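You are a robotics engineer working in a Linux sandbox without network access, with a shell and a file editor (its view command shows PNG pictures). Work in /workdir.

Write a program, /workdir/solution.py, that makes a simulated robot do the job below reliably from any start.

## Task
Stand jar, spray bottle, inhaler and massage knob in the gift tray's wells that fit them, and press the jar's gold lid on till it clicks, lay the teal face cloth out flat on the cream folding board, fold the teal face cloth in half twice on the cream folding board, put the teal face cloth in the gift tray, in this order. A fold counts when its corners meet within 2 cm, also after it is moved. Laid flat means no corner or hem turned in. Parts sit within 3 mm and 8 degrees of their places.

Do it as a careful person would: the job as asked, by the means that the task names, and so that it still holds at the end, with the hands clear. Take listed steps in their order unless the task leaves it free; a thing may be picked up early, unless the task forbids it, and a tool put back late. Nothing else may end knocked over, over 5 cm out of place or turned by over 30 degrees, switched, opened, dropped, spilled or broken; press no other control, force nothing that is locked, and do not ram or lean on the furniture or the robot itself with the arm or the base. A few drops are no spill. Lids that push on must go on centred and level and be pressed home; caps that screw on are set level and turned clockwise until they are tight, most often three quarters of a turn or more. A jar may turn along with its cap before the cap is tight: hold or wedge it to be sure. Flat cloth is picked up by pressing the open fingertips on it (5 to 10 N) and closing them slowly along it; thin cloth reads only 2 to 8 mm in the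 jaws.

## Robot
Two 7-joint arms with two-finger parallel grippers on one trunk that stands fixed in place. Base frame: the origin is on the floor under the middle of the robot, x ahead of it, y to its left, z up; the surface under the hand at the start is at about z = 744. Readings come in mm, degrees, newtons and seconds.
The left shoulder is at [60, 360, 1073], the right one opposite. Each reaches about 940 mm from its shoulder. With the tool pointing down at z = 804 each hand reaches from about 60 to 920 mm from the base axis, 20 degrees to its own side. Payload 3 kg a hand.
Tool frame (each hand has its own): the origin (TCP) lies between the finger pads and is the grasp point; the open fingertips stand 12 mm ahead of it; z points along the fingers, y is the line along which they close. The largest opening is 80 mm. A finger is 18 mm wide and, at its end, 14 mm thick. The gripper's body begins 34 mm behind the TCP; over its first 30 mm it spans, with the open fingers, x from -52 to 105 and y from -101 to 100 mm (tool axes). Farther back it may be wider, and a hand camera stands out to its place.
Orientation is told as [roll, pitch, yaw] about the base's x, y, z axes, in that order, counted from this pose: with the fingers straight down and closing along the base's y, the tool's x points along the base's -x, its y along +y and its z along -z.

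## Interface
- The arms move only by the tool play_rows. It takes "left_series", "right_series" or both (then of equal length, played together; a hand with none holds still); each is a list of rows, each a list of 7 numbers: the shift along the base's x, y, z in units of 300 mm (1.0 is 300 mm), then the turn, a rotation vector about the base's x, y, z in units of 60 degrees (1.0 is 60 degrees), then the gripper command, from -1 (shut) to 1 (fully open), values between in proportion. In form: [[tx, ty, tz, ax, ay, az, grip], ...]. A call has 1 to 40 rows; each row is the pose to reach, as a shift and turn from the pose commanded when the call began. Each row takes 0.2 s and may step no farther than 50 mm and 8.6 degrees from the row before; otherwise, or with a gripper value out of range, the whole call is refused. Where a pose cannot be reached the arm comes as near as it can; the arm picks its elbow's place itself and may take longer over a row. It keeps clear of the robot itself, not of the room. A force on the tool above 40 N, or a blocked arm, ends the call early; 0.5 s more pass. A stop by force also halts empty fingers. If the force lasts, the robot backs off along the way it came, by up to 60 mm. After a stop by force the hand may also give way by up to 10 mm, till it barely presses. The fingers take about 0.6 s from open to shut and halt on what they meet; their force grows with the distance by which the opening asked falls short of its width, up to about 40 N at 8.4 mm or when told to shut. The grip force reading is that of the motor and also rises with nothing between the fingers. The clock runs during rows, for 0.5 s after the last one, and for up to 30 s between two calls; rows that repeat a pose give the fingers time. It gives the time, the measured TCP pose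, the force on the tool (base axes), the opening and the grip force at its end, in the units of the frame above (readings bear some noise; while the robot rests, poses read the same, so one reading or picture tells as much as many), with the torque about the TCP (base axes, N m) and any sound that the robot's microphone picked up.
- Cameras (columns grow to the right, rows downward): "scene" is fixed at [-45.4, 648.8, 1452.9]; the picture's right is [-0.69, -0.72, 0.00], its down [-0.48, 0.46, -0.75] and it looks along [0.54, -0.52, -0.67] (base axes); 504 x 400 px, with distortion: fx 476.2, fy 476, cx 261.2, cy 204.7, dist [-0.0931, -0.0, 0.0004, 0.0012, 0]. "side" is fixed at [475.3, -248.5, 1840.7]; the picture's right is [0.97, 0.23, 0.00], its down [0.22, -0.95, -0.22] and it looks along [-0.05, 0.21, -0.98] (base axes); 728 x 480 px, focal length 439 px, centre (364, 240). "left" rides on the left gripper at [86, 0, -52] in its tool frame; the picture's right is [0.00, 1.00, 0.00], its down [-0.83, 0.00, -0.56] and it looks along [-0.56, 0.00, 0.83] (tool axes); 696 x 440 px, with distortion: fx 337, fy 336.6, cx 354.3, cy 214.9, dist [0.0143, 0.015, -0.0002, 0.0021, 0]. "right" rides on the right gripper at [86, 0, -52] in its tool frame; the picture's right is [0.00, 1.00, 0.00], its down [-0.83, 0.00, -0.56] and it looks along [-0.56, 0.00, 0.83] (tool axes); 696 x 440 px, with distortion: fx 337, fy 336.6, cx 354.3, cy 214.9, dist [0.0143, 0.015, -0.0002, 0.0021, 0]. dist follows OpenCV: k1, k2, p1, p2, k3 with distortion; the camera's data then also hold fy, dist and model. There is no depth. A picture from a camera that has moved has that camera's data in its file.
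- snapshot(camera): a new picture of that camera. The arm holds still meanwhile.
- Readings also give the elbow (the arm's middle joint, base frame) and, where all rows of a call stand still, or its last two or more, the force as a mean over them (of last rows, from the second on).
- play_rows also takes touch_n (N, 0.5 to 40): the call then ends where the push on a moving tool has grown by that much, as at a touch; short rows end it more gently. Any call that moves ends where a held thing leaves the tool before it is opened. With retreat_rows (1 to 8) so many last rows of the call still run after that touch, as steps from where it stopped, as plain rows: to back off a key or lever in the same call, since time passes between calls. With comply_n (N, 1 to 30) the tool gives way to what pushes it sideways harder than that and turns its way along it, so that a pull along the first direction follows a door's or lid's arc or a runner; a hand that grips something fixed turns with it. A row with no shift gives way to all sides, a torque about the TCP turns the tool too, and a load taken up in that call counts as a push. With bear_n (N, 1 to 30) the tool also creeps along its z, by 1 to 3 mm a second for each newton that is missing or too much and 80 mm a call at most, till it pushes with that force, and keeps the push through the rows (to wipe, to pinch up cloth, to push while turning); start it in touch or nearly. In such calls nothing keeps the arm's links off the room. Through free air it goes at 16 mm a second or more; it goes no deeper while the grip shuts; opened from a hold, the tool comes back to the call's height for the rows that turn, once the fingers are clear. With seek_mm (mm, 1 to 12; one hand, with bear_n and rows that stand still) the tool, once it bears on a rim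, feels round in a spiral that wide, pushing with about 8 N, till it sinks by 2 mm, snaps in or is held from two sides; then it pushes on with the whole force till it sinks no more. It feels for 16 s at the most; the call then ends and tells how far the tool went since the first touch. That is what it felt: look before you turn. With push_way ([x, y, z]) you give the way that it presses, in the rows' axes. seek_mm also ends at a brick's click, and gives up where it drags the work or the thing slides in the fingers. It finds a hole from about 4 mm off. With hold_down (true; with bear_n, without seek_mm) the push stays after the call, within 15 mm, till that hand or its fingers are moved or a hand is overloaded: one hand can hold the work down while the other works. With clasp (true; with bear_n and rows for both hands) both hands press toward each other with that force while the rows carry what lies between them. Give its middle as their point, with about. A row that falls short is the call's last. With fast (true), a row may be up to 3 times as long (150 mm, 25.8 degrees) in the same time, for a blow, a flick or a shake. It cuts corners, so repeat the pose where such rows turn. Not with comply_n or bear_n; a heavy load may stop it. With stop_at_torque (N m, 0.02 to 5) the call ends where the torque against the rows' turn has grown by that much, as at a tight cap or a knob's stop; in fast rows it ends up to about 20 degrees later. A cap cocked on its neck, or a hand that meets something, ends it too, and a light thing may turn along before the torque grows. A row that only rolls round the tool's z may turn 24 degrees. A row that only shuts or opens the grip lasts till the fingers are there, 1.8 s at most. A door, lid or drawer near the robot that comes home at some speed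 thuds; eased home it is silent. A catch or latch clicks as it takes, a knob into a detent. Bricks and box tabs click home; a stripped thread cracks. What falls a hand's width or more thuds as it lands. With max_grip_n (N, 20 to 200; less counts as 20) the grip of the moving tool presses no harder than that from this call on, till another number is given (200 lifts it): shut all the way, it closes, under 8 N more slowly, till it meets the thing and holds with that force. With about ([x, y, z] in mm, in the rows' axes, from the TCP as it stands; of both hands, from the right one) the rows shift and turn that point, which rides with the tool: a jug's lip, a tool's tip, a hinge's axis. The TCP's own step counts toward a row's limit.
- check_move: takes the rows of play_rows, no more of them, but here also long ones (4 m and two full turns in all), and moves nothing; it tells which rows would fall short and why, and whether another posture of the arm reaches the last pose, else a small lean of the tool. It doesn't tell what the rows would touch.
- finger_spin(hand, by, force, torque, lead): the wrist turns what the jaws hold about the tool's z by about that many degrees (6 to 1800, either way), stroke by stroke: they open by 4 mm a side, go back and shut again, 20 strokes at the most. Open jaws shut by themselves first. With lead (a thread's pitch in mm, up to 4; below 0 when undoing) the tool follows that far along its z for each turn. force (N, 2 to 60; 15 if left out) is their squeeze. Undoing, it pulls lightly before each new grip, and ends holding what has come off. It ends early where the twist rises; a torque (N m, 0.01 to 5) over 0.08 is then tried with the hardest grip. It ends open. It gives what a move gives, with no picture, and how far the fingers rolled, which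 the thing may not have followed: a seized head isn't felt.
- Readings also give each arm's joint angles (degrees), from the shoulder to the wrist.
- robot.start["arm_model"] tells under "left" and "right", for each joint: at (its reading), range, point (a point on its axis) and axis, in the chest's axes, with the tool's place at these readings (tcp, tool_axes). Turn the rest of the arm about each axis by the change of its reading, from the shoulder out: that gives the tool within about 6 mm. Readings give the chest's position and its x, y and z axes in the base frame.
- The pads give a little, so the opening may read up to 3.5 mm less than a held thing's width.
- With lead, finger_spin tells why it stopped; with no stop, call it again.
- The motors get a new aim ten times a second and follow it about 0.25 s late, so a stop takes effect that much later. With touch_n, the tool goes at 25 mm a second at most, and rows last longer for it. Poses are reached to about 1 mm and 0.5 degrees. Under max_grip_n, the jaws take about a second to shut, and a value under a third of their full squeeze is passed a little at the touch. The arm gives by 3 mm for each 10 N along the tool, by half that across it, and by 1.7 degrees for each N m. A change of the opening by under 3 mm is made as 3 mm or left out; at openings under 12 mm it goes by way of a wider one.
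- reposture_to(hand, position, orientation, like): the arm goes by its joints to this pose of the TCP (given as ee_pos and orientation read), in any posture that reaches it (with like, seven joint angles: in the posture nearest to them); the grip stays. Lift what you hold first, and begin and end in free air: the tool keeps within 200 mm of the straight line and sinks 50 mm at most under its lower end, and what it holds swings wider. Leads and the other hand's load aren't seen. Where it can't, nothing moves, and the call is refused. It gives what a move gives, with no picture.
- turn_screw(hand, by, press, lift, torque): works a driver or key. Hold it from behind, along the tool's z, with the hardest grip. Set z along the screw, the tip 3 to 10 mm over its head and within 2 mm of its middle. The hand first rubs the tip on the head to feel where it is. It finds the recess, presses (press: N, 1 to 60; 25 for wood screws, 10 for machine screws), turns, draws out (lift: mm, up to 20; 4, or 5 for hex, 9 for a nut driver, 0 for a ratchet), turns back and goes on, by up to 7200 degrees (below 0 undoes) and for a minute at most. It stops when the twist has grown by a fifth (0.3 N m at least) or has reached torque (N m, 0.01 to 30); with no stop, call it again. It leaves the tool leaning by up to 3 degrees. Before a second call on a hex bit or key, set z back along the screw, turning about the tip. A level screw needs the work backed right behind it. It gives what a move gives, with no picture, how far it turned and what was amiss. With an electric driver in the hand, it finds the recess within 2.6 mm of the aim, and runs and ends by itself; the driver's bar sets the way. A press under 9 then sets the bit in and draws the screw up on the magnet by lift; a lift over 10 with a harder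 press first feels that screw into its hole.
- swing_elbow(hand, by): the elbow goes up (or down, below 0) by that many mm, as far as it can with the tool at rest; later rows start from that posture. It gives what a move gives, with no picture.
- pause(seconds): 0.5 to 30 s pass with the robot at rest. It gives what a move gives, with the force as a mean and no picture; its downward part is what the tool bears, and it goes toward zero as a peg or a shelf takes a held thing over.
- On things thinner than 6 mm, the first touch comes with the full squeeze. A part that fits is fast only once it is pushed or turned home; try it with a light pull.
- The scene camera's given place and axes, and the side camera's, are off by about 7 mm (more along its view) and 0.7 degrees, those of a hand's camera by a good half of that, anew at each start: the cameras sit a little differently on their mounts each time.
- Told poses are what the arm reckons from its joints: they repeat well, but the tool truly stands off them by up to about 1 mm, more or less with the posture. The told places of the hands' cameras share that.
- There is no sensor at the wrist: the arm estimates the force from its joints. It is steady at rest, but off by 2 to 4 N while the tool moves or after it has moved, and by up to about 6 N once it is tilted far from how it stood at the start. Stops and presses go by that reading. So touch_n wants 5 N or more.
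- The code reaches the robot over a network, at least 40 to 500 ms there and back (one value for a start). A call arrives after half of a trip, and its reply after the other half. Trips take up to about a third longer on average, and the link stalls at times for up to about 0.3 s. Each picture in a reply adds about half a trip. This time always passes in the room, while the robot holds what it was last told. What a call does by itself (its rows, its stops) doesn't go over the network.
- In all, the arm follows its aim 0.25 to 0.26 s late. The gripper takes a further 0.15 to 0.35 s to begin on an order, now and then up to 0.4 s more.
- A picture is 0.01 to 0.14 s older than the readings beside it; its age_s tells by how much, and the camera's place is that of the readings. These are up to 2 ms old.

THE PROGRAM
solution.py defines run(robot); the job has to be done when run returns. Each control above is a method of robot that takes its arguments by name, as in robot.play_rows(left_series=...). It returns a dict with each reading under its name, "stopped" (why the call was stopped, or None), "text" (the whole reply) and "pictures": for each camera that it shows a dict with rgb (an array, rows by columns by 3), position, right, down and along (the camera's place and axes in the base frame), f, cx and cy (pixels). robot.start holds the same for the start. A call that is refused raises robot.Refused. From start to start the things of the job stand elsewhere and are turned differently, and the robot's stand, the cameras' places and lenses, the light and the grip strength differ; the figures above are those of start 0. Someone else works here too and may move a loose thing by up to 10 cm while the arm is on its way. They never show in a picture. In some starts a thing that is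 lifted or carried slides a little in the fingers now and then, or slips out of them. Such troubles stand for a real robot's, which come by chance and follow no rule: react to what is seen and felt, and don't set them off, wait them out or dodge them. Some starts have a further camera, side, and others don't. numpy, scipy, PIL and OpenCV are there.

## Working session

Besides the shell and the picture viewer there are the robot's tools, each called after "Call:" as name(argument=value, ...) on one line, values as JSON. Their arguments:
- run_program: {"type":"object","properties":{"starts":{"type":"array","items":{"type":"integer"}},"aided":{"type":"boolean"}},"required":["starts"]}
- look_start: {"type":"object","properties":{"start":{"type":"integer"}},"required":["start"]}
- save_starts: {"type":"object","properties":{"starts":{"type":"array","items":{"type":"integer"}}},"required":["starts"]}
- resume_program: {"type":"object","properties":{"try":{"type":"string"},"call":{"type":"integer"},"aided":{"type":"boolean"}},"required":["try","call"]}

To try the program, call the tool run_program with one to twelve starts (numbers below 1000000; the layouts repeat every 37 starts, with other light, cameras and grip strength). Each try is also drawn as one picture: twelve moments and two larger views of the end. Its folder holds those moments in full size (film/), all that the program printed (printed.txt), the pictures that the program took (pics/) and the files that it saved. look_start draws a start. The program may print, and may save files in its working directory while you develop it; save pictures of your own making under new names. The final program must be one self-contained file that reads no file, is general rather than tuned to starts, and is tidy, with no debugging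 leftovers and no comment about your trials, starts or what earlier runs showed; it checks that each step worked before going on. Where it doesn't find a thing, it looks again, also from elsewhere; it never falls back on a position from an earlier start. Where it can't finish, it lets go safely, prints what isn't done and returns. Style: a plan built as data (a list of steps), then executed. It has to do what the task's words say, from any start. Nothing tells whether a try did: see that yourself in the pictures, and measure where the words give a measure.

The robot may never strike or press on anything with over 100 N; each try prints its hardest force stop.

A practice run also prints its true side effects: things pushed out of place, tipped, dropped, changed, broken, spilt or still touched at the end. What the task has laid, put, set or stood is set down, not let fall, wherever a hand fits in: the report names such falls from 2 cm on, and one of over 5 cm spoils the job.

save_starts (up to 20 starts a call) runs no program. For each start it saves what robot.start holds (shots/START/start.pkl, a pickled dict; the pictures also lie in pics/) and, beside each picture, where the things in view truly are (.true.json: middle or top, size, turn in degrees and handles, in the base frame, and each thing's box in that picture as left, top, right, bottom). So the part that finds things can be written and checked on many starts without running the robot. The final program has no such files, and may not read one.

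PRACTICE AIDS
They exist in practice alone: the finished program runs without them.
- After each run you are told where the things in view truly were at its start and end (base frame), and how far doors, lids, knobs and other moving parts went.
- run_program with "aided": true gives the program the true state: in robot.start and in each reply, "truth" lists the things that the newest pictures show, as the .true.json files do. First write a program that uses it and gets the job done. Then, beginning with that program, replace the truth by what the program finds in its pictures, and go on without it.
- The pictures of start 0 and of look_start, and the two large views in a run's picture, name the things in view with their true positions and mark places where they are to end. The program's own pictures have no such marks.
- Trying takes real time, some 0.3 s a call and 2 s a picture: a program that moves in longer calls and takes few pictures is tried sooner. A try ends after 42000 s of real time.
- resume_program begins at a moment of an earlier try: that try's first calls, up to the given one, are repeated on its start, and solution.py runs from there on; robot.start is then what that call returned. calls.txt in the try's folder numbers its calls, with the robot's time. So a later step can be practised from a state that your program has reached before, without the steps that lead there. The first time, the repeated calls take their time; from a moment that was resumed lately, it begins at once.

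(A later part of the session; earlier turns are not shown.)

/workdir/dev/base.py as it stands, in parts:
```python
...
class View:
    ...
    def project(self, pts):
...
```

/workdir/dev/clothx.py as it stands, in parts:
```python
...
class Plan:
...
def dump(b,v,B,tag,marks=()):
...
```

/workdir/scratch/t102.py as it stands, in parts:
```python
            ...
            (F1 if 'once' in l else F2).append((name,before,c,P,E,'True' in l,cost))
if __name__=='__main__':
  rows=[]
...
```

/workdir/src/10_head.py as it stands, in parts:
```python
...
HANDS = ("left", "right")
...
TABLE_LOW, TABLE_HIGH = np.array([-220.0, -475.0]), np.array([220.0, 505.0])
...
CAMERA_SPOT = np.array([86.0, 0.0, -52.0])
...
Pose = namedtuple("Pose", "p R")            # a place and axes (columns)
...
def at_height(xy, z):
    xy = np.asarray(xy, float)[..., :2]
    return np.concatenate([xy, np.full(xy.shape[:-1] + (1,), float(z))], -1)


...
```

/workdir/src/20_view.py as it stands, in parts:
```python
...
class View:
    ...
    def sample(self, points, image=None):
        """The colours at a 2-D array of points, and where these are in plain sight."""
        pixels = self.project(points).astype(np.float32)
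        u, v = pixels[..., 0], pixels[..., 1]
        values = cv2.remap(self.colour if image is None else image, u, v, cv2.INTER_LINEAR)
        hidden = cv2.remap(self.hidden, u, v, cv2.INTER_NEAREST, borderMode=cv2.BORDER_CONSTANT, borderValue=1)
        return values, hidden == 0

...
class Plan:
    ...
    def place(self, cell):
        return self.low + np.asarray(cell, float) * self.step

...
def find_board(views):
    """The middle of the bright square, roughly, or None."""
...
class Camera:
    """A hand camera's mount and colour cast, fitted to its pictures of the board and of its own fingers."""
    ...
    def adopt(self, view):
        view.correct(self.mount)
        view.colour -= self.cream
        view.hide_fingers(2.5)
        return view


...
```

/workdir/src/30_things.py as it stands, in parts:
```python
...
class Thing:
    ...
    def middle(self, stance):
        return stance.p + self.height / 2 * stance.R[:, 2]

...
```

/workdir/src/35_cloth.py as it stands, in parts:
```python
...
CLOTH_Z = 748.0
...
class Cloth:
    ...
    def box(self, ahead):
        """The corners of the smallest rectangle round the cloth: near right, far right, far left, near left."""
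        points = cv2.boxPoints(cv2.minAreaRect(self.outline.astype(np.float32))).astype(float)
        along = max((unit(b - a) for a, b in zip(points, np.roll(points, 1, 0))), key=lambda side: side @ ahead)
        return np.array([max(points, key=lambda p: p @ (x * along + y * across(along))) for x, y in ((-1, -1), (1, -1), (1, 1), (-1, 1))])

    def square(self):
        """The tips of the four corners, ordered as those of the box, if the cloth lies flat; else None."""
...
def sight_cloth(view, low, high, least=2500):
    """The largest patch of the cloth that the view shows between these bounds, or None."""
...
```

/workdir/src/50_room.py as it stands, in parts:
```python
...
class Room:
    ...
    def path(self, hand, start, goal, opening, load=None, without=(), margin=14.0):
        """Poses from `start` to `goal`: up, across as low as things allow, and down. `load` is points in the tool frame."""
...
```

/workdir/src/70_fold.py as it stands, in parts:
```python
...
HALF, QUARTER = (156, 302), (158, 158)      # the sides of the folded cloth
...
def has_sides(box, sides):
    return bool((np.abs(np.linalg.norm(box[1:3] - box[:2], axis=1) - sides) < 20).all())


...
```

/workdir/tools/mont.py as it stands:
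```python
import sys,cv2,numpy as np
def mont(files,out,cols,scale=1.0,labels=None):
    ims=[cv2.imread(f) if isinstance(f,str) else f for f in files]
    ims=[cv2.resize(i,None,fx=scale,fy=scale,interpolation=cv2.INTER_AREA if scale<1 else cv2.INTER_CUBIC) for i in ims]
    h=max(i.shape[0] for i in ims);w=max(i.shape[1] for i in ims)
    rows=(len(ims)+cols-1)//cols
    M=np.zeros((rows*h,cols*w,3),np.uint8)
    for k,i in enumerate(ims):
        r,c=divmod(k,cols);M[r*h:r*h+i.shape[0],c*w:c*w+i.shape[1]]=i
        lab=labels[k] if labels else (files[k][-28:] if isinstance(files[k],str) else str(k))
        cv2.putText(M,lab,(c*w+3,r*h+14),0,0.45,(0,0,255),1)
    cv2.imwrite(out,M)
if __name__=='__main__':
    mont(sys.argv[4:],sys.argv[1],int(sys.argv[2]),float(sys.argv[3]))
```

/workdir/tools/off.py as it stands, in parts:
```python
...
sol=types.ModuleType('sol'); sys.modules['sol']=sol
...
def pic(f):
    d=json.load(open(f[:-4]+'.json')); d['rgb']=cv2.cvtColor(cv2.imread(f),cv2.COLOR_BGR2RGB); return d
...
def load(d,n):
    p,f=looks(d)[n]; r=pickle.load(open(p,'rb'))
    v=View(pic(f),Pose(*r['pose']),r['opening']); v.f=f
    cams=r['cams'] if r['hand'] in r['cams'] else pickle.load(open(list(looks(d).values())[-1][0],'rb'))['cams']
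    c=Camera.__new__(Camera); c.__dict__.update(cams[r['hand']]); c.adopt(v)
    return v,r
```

```bash
cd /workdir; cat > tools/fin.py <<'E'
"""Views of a run of the final build, calibrated as the program does."""
from off import *
def raw(f):
    d=pic(f); C=np.array([d[k] for k in('right','down','along')]).T
    M=np.array([[0,1,0],[-0.829,0,-0.559],[-0.559,0,0.829]]).T
    u,_,vt=np.linalg.svd(C@M.T); R=u@vt
    v=View(d,Pose(np.array(d['position'])-R@CAMERA_SPOT,R),80); v.f=f; v.n=int(os.path.basename(f).split('_')[0]); v.h=f.split('_')[-1][:-4]
    return v
def files(d): return sorted([f for f in glob.glob(d+'/pics/*.png') if not os.path.basename(f).startswith('000')],key=lambda f:int(os.path.basename(f).split('_')[0]))
def clocks(d): return [float(l.split()[1]) for l in open(d+'/calls.txt') if 'snapshot' in l]
class Run:
    def __init__(s,name):
        s.d=d='/workdir/runs/'+name; s.fs=files(d); s.t=clocks(d)
        s.calls=[int(l.split()[0]) for l in open(d+'/calls.txt') if 'snapshot' in l]
        p=f'/workdir/scratch/cam_{name}.pkl'
        if os.path.exists(p): cs=pickle.load(open(p,'rb'))
        else:
            vs=[raw(f) for f in s.fs[:6]]; b=find_board(vs[:2])
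            cs={h:Camera([v for v in vs if v.h==h],b).__dict__ for h in HANDS}; pickle.dump(cs,open(p,'wb'))
        s.cams={}
        for h in HANDS: s.cams[h]=Camera.__new__(Camera); s.cams[h].__dict__.update(cs[h])
        s.board=np.mean([c.board for c in s.cams.values()],0)
    def view(s,i):
        v=raw(s.fs[i]); return s.cams[v.h].adopt(v)
    def cloth(s,v): return sight_cloth(v,s.board+TABLE_LOW-90,s.board+TABLE_HIGH+30)
E
cat > scratch/t110.py <<'E'
import sys; sys.path.insert(0,'/workdir/tools')
from fin import *
for s in sys.argv[1:]:
    r=Run('051_start'+s); out=[]
    for i,f in enumerate(r.fs):
        d=json.load(open(f[:-4]+'.json'))
        if i>8 and 1185<d['position'][2]<1200:
            v=r.view(i); c=r.cloth(v)
            if not c: out.append('-'); continue
            b=c.box((1,0)); a=c.area/296**2
            k='FLAT' if a>.9 and c.square() is not None else 'half' if sol.has_sides(b,HALF) or sol.has_sides(b,HALF[::-1]) else ('tray' if c.middle[1]<r.board[1]-200 else 'quart') if sol.has_sides(b,QUARTER) else '%.2f'%a
            out.append(f'{k}@{r.t[i]:.0f}')
    print(s,r.board.round(),' '.join(out))
E
python3 scratch/t110.py 174 175 176 177 178 179 180 181 182 183 184 185
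```

```text
174 [670. 275.] 0.25@425 0.47@469 0.48@529 FLAT@588 FLAT@643 half@702 quart@735 tray@806 tray@827 tray@835 0.47@885 0.90@944 FLAT@998 FLAT@1055 half@1114 quart@1154 tray@1223 tray@1244
175 [572. 324.] 0.28@206 0.48@251 0.48@281 0.48@319 0.61@371 0.65@432 FLAT@488 half@539 quart@571 tray@639 tray@658
176 [622.  26.] 0.34@367 0.56@408 0.60@454 FLAT@506 half@553 quart@612 quart@619 0.30@661 half@705 0.67@750 FLAT@797 half@845 quart@897 quart@903 quart@943 quart@945 0.44@988 0.48@1034 0.49@1083 0.40@1132 0.40@1134 0.53@1183 0.93@1240 FLAT@1290 half@1339 quart@1393 tray@1448 tray@1477
177 [573.  75.] 0.33@2410 0.69@2462 0.86@2511 FLAT@2563 half@2618 quart@2665 tray@2722 tray@2756
178 [623.  25.] 0.26@277 0.43@321 0.69@371 FLAT@423 half@473 quart@517 tray@568 tray@597
179 [621.  24.] 0.23@292 0.25@320 0.44@381 0.89@432 FLAT@484 half@534 quart@574 tray@624 tray@654
180 [622.  24.] 0.26@212 0.55@258 0.56@312 FLAT@362 half@409 quart@454 tray@505 tray@533
181 [622. 223.] 0.32@284 0.33@319 0.54@362 FLAT@410 half@462 quart@493 tray@568 tray@600 tray@619 0.29@657 quart@660 half@705 half@720 half@772 0.75@826 0.61@880 FLAT@935 half@992 quart@1024 tray@1089 tray@1122
182 [622.  25.] 0.27@283 0.67@329 0.69@379 FLAT@436 half@486 quart@531 tray@582 tray@613 tray@633 0.32@685 0.31@688 half@727 half@771 half@818 FLAT@866 half@921 quart@961 tray@1013 0.26@1045 tray@1048 quart@1100 quart@1102 0.50@1160 0.85@1209 FLAT@1271 half@1329 quart@1375 tray@1429 tray@1462
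183 [571.  75.] 0.25@322 0.25@362 0.26@402 0.46@448 0.46@484 0.46@522 0.48@576 FLAT@630 half@685 quart@736 quart@748 quart@791 quart@794 0.36@842 0.36@878 0.26@925 0.26@928 0.31@971 0.31@974 0.32@1008 0.32@1013 0.47@1068 0.70@1122 0.88@1177 FLAT@1242 half@1303 quart@1350 tray@1411 tray@1446
184 [522.  23.] 0.25@236 0.64@276 FLAT@323 half@378 quart@422 tray@475 tray@505
185 [523.  25.] 0.29@228 0.30@268 FLAT@316 half@365 quart@405 tray@456 tray@487
```

```bash
cd /workdir; cat > scratch/t111.py <<'E'
import sys; sys.path.insert(0,'/workdir/tools')
from fin import *
def sheet(items,out,cols=5,S=380):
    ims=[]
    for s,lo,hi in items:
        r=Run('051_start'+str(s))
        for i,f in enumerate(r.fs):
            if lo<=r.t[i]<=hi:
                v=r.view(i); c=r.cloth(v)
                if not c or c.area<9000: continue
                high=v.place[2]>1150
                if not high and v.place[2]<930: continue
                m=c.middle; p=Plan(v,m-130,m+130,CLOTH_Z if high else 761,260/S)
                im,_=v.sample(at_height(p.grid,CLOTH_Z if high else 761),v.rgb); im=bgr(np.ascontiguousarray(im[::-1,::-1]))
                cv2.putText(im,f'{s} {r.t[i]:.0f}s i{i}',(4,18),0,.6,(0,255,255),2); ims.append(im)
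    ims+=[np.zeros_like(ims[0])]*(-len(ims)%cols)
    cv2.imwrite(out,np.vstack([np.hstack(ims[k:k+cols]) for k in range(0,len(ims),cols)]))
if __name__=='__main__':
    sheet([(175,570,665),(179,570,660),(174,730,830)],'scratch/a.png',6,320)
    sheet([(176,550,615),(176,840,900),(181,490,612),(182,528,626),(182,958,1047),(183,683,742)],'scratch/b.png',8,250)
E
python3 scratch/t111.py
```

```text
(no output)
```

View /workdir/scratch/a.png

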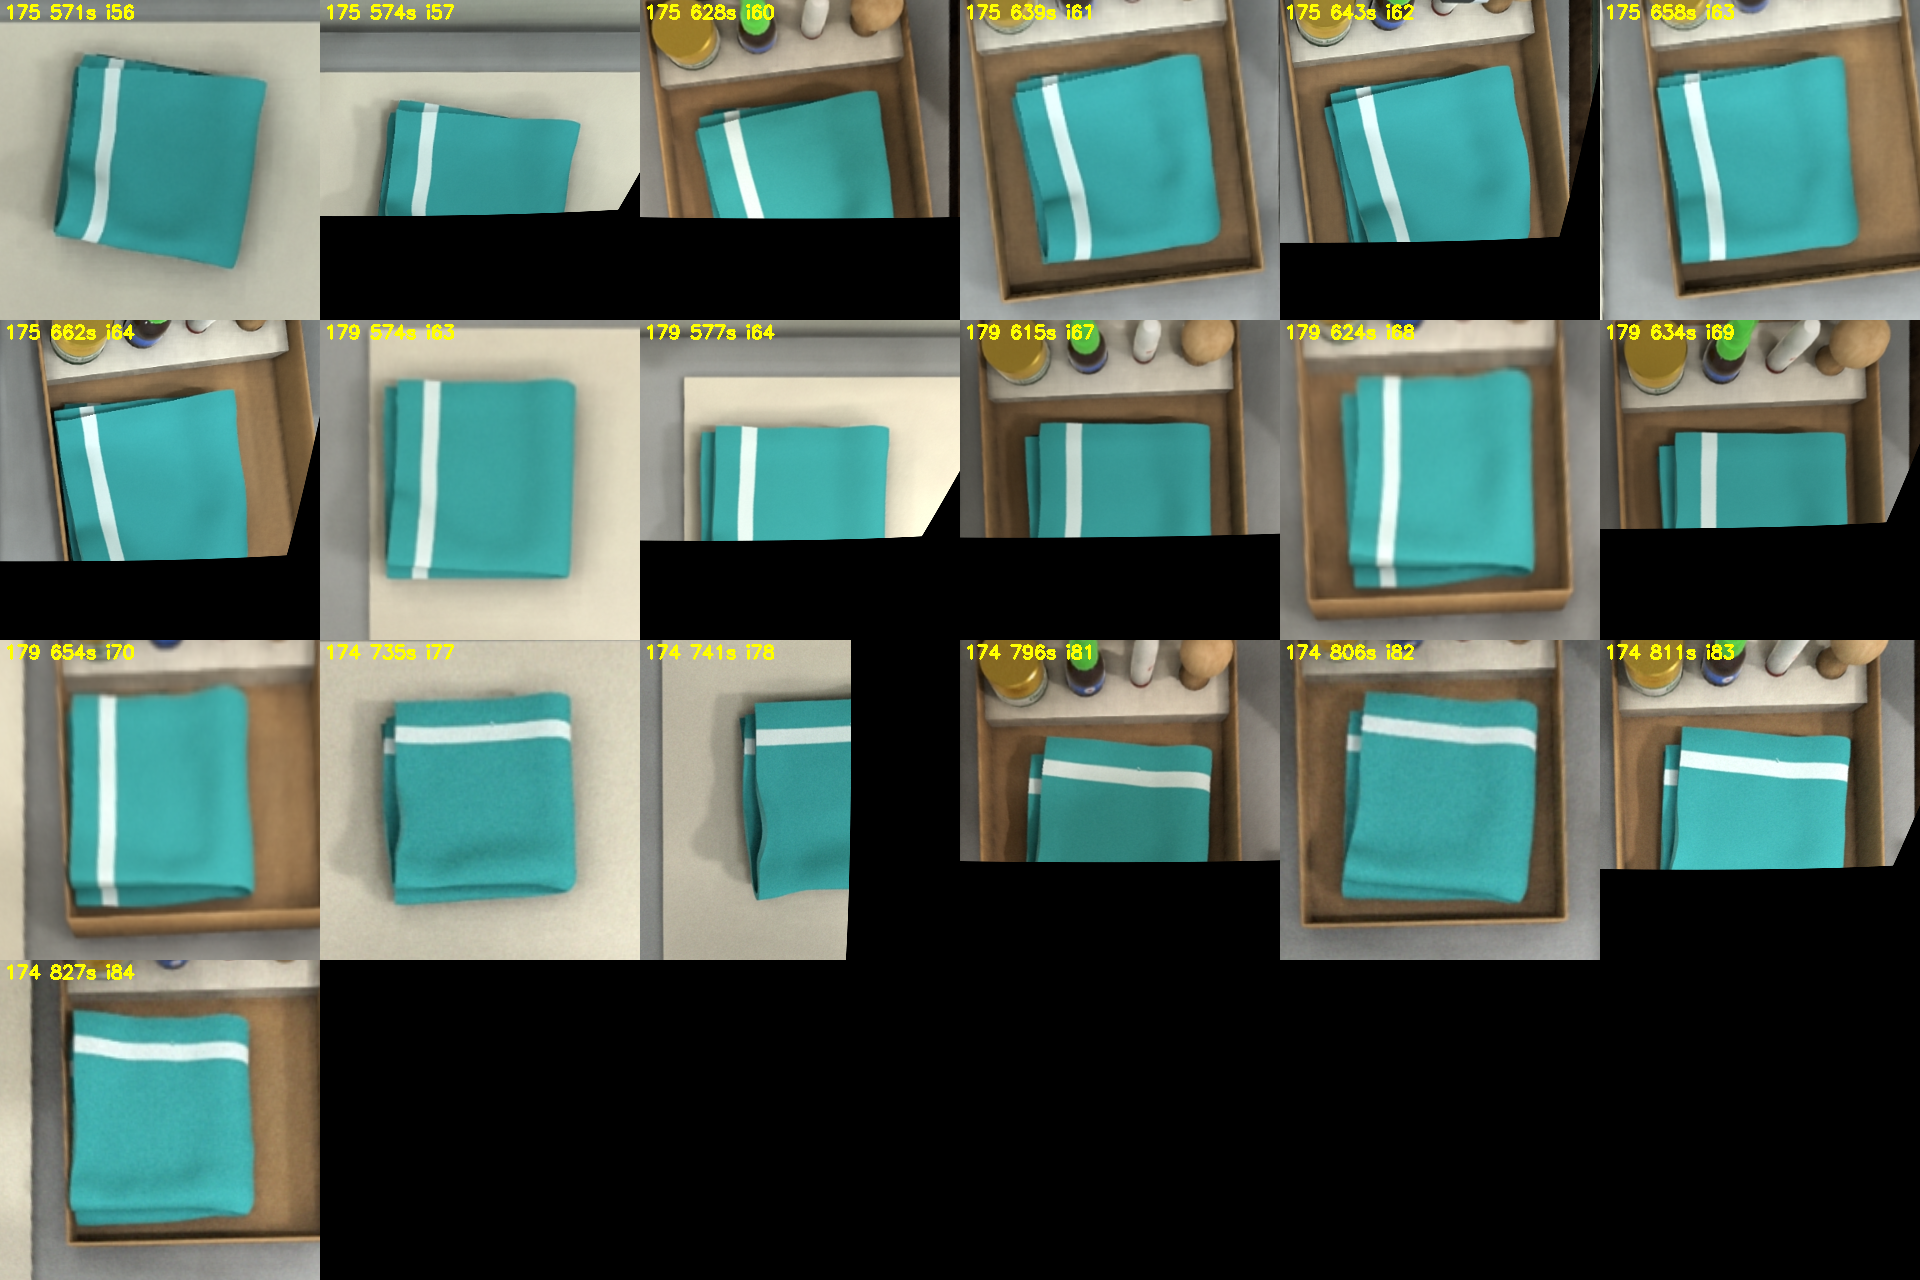

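View /workdir/scratch/b.png

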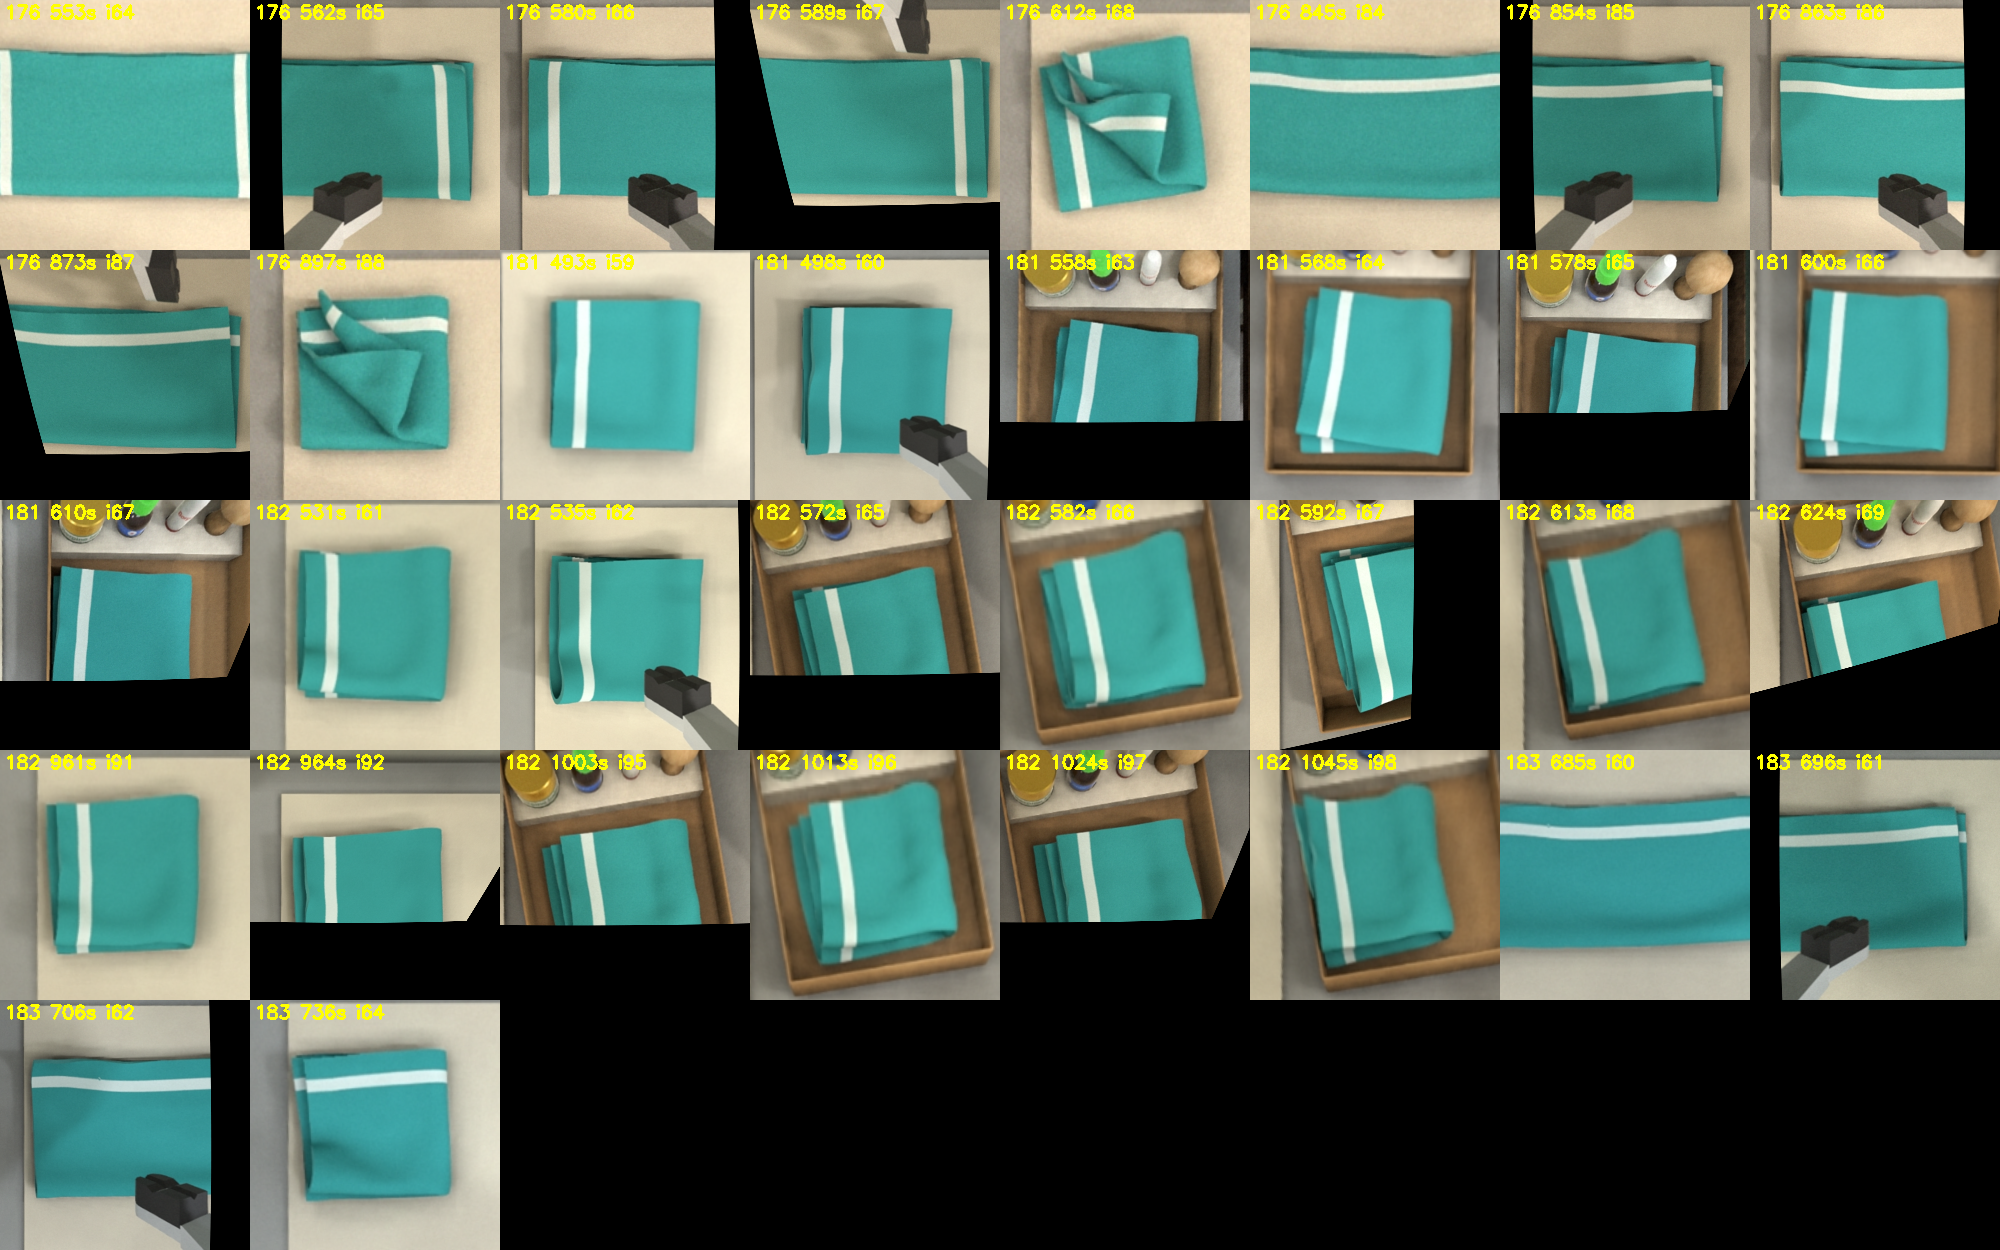

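```bash
cd /workdir; cat > scratch/t112.py <<'E'
import sys; sys.path.insert(0,'/workdir/tools')
from fin import *
C={174:[[697,54,753],[700,54,758],[704,47,771],[695,54,747]],175:[[623,89,760],[613,89,750],[631,80,750],[613,89,770]],
176:[[623,-193,749],[613,-199,769],[610,-194,765],[616,-194,754]],177:[[748,-177,755],[753,-185,751],[749,-182,767],[745,-176,761]],
178:[[659,-209,751],[651,-206,758],[647,-201,759],[646,-205,778]],179:[[689,-206,764],[672,-199,747],[682,-200,755],[679,-200,760]],
180:[[764,-219,756],[769,-225,751],[764,-221,767],[763,-219,762]],181:[[693,-18,761],[687,-17,754],[697,-19,749],[695,-22,768]],
182:[[699,-188,770],[695,-185,759],[703,-184,752],[698,-185,747]],183:[[654,-148,759],[659,-152,755],[655,-148,750],[654,-155,768]],
184:[[526,-218,762],[527,-219,772],[530,-218,747],[523,-218,755]],185:[[613,-187,752],[606,-188,759],[616,-195,773],[611,-190,747]]}
if __name__=='__main__':
  ims=[]
  for s,c in C.items():
    r=Run(f'051_start{s}'); c=np.array(c,float); c=c[c[:,2].argsort()]
    n=len(r.fs); hi=[i for i in range(n-8,n) if json.load(open(r.fs[i][:-4]+'.json'))['position'][2]>1185][-1]
    v=r.view(hi+1); px=v.project(c); m=px.mean(0).round().astype(int); K=5; W=40
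    im=cv2.resize(cv2.getRectSubPix(bgr(v.rgb),(2*W,2*W),(float(m[0])-.5,float(m[1])-.5)),None,fx=K,fy=K,interpolation=cv2.INTER_CUBIC)
    for k,p in enumerate(px): q=((p-m+W+.5)*K).astype(int); cv2.circle(im,tuple(q),3,(0,0,255),-1); cv2.putText(im,str(k),tuple(q+3),0,.5,(0,255,255),1)
    cv2.putText(im,f'{s} cam {(v.place-c.mean(0)).round()}',(4,18),0,.55,(255,255,255),2); ims.append(im)
  cv2.imwrite('scratch/a.png',np.vstack([np.hstack(ims[k:k+4]) for k in (0,4,8)]))
E
python3 scratch/t112.py; python3 - <<'E'
import sys; sys.path.insert(0,'/workdir/tools')
from fin import *
r=Run('051_start177'); idx=[i for i,t in enumerate(r.t) if 205<t<2420]; print(len(idx))
pick=idx[:18]+idx[18:-12][::max(1,(len(idx)-30)//10)][:10]+idx[-12:]
ims=[]
for i in pick:
    im=cv2.resize(cv2.imread(r.fs[i]),(348,220)); cv2.putText(im,f'{r.t[i]:.0f}s i{i} {r.fs[i][-9:-4]}',(4,16),0,.5,(0,255,255),2); ims.append(im)
ims+=[np.zeros_like(ims[0])]*(-len(ims)%5)
cv2.imwrite('scratch/b.png',np.vstack([np.hstack(ims[k:k+5]) for k in range(0,len(ims),5)]))
E
```

```text
142
```

View /workdir/scratch/a.png

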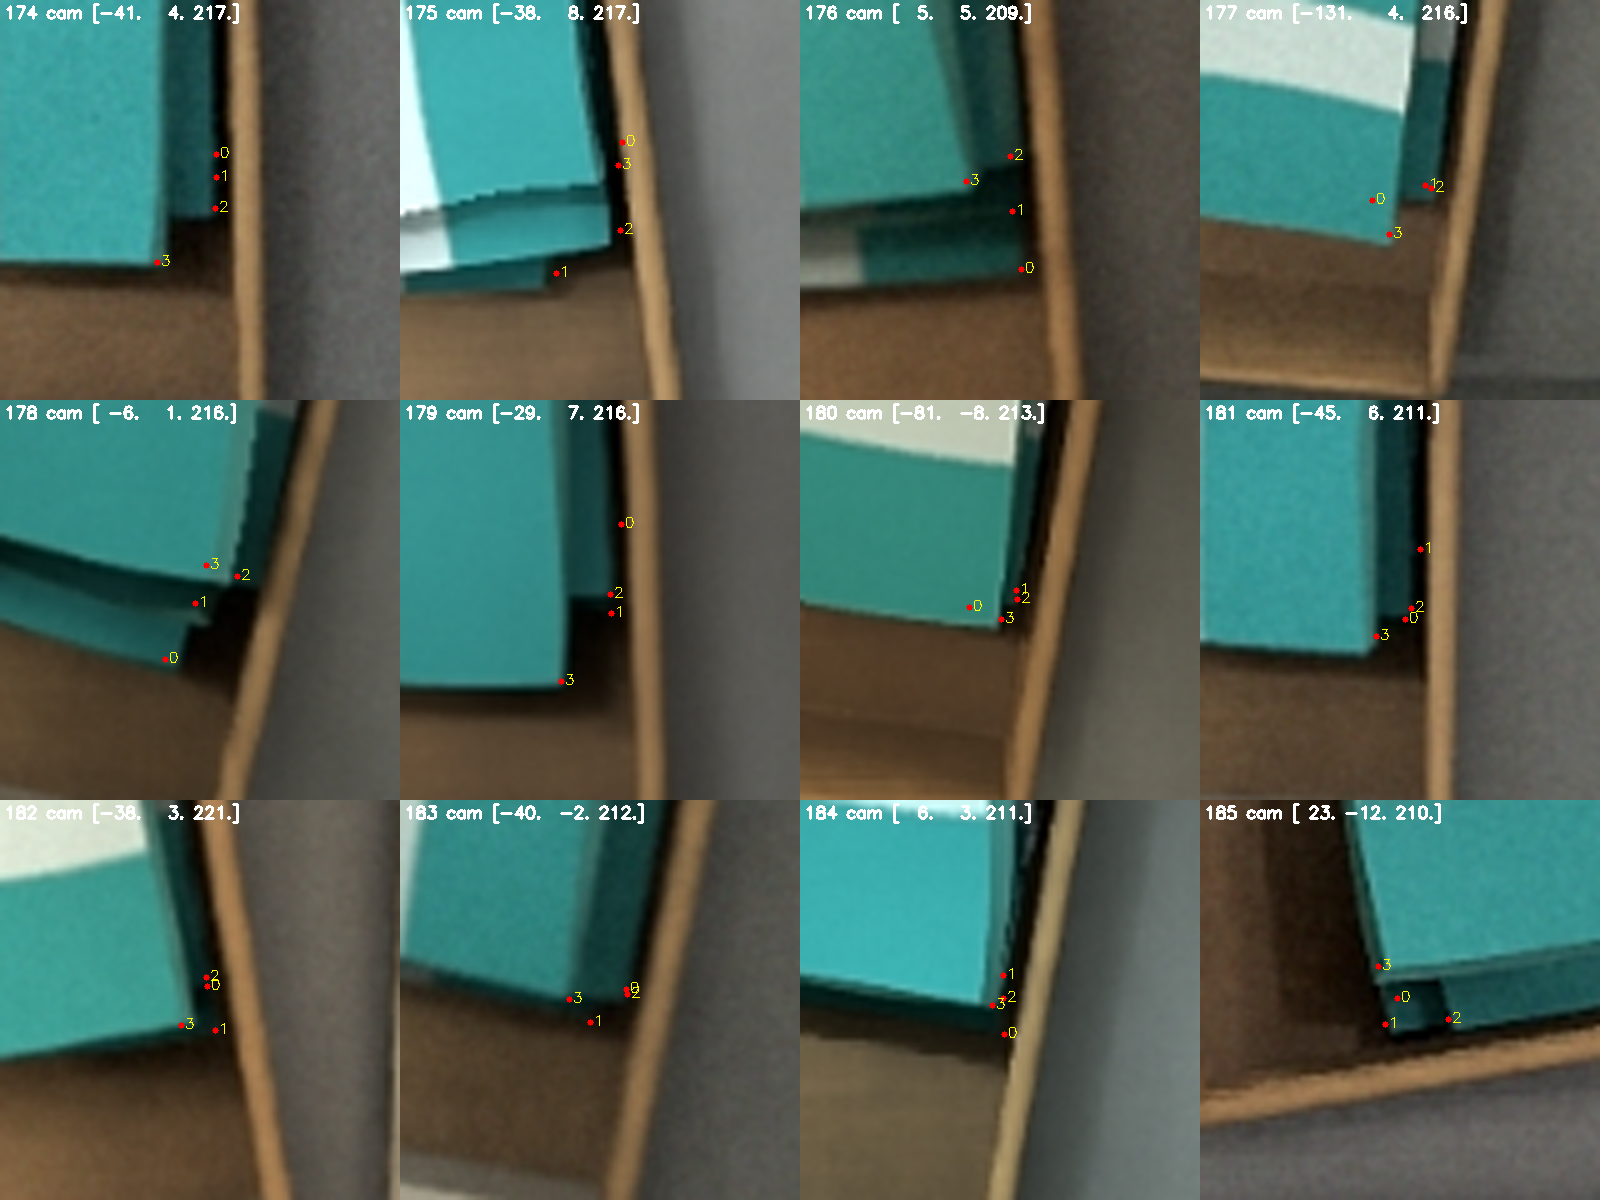

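View /workdir/scratch/b.png

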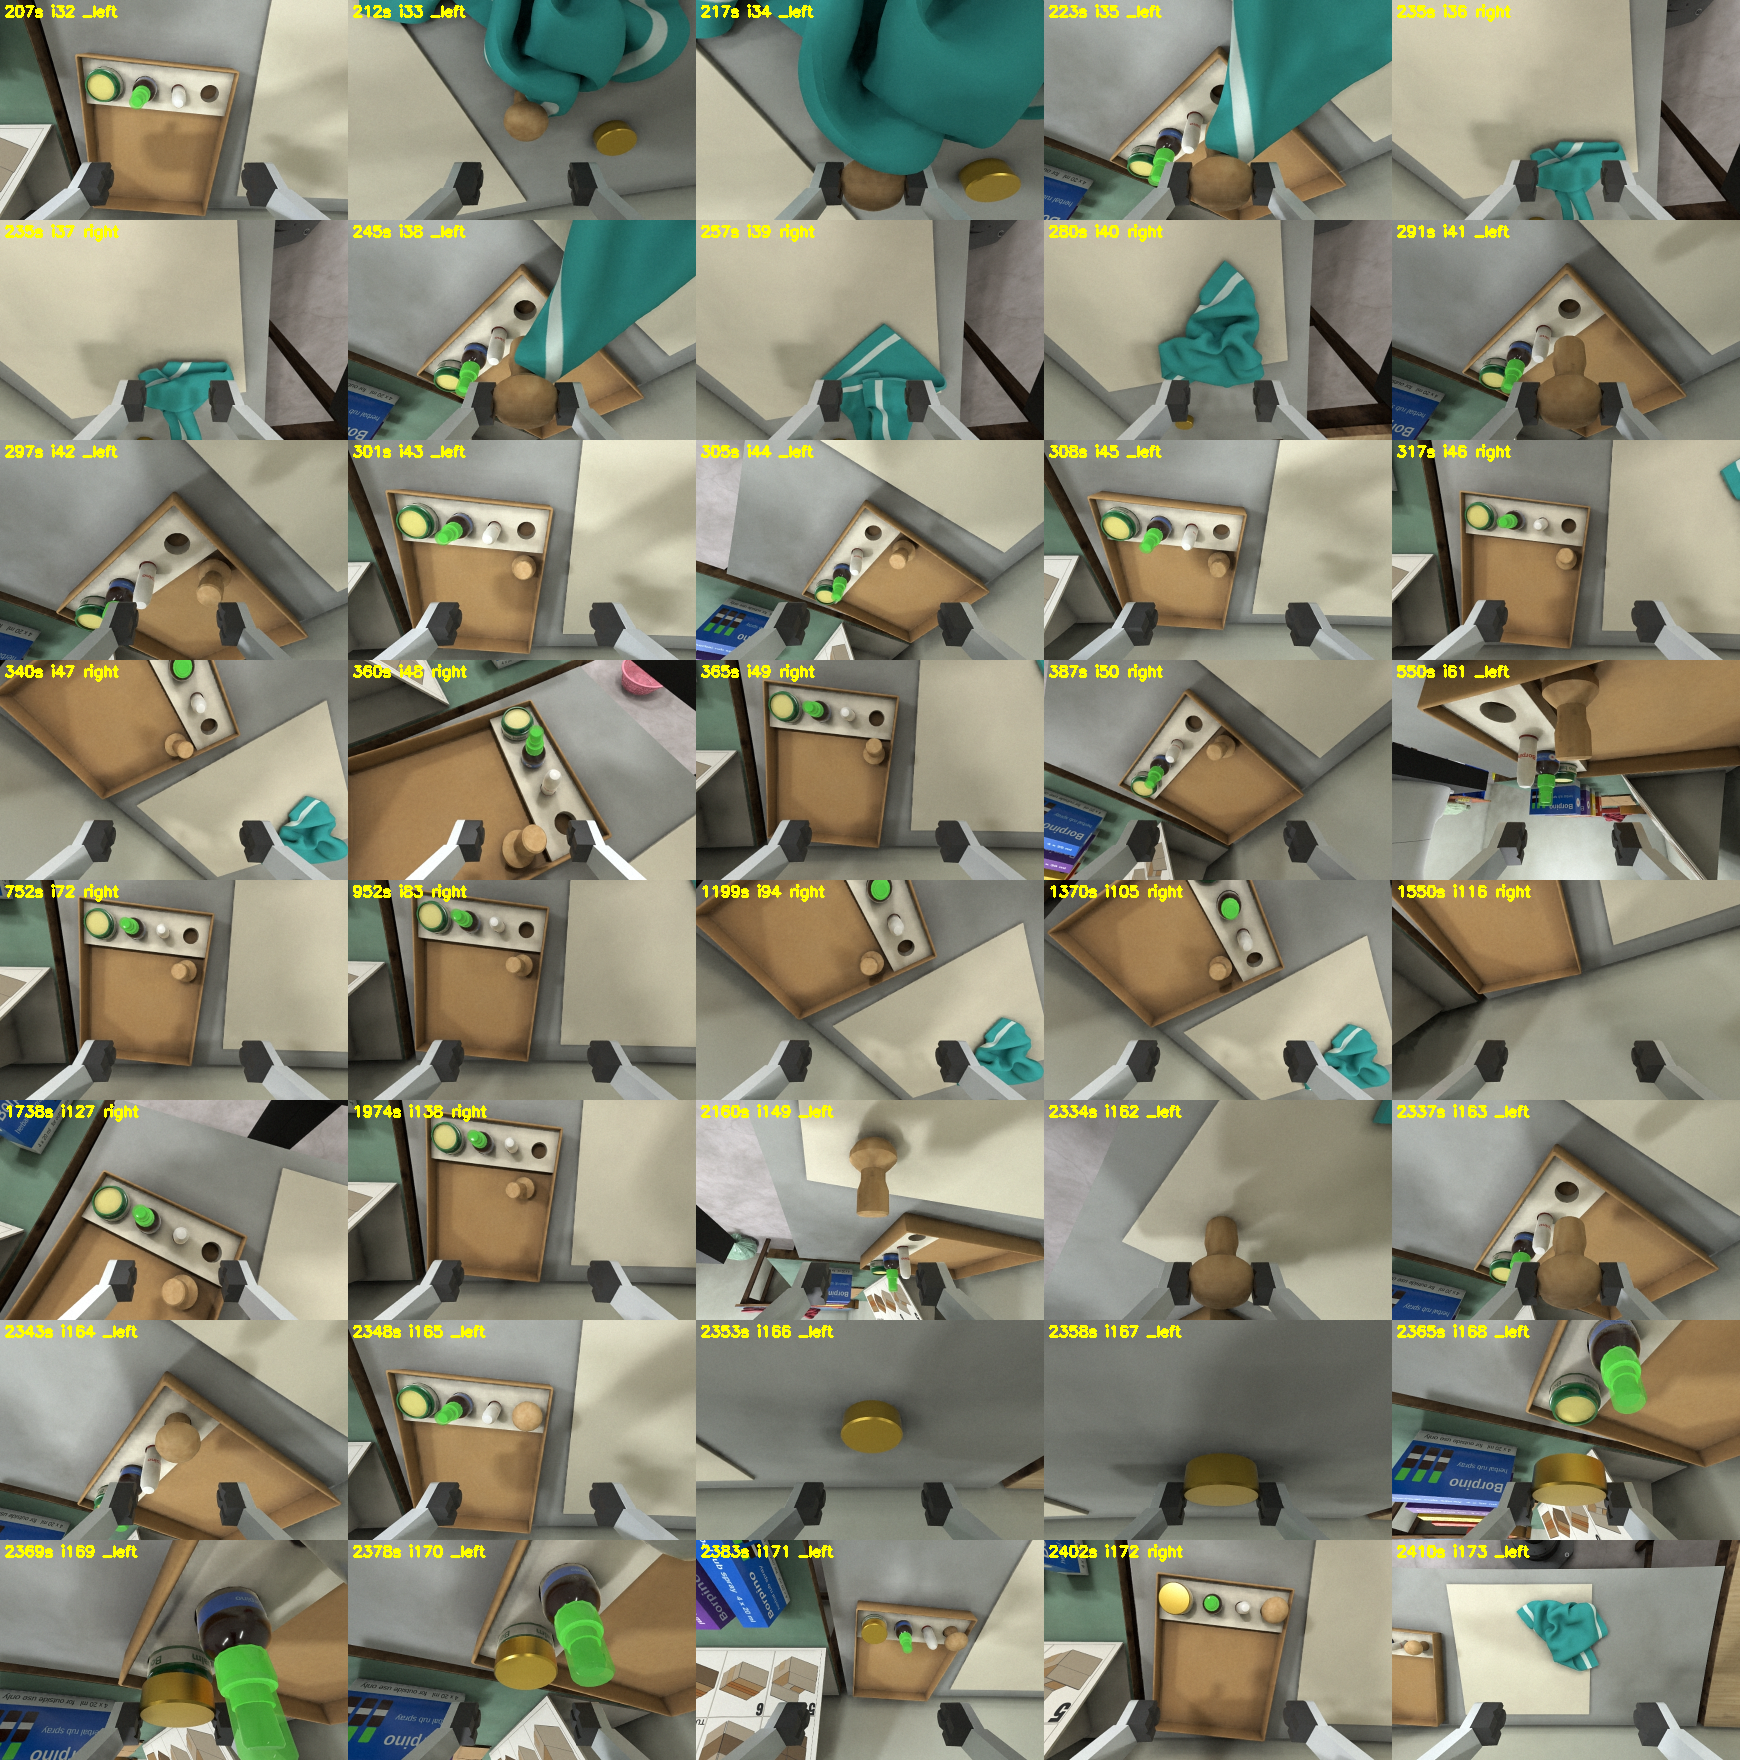

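```bash
cd /workdir; ls; wc -l src/*; cmp solution.py scratch/final_v1.py && echo same; ls runs | tail -15
```

```text
dev
pics
runs
scratch
shots
solution.py
src
start0
tools
   143 src/10_head.py
   302 src/20_view.py
   291 src/30_things.py
   162 src/35_cloth.py
   172 src/40_arms.py
   281 src/50_room.py
   213 src/60_job.py
   354 src/65_rigid.py
   400 src/70_fold.py
    40 src/90_run.py
  2358 total
same
048_start145
049_start140
050_start140
051_start174
051_start175
051_start176
051_start177
051_start178
051_start179
051_start180
051_start181
051_start182
051_start183
051_start184
051_start185
```

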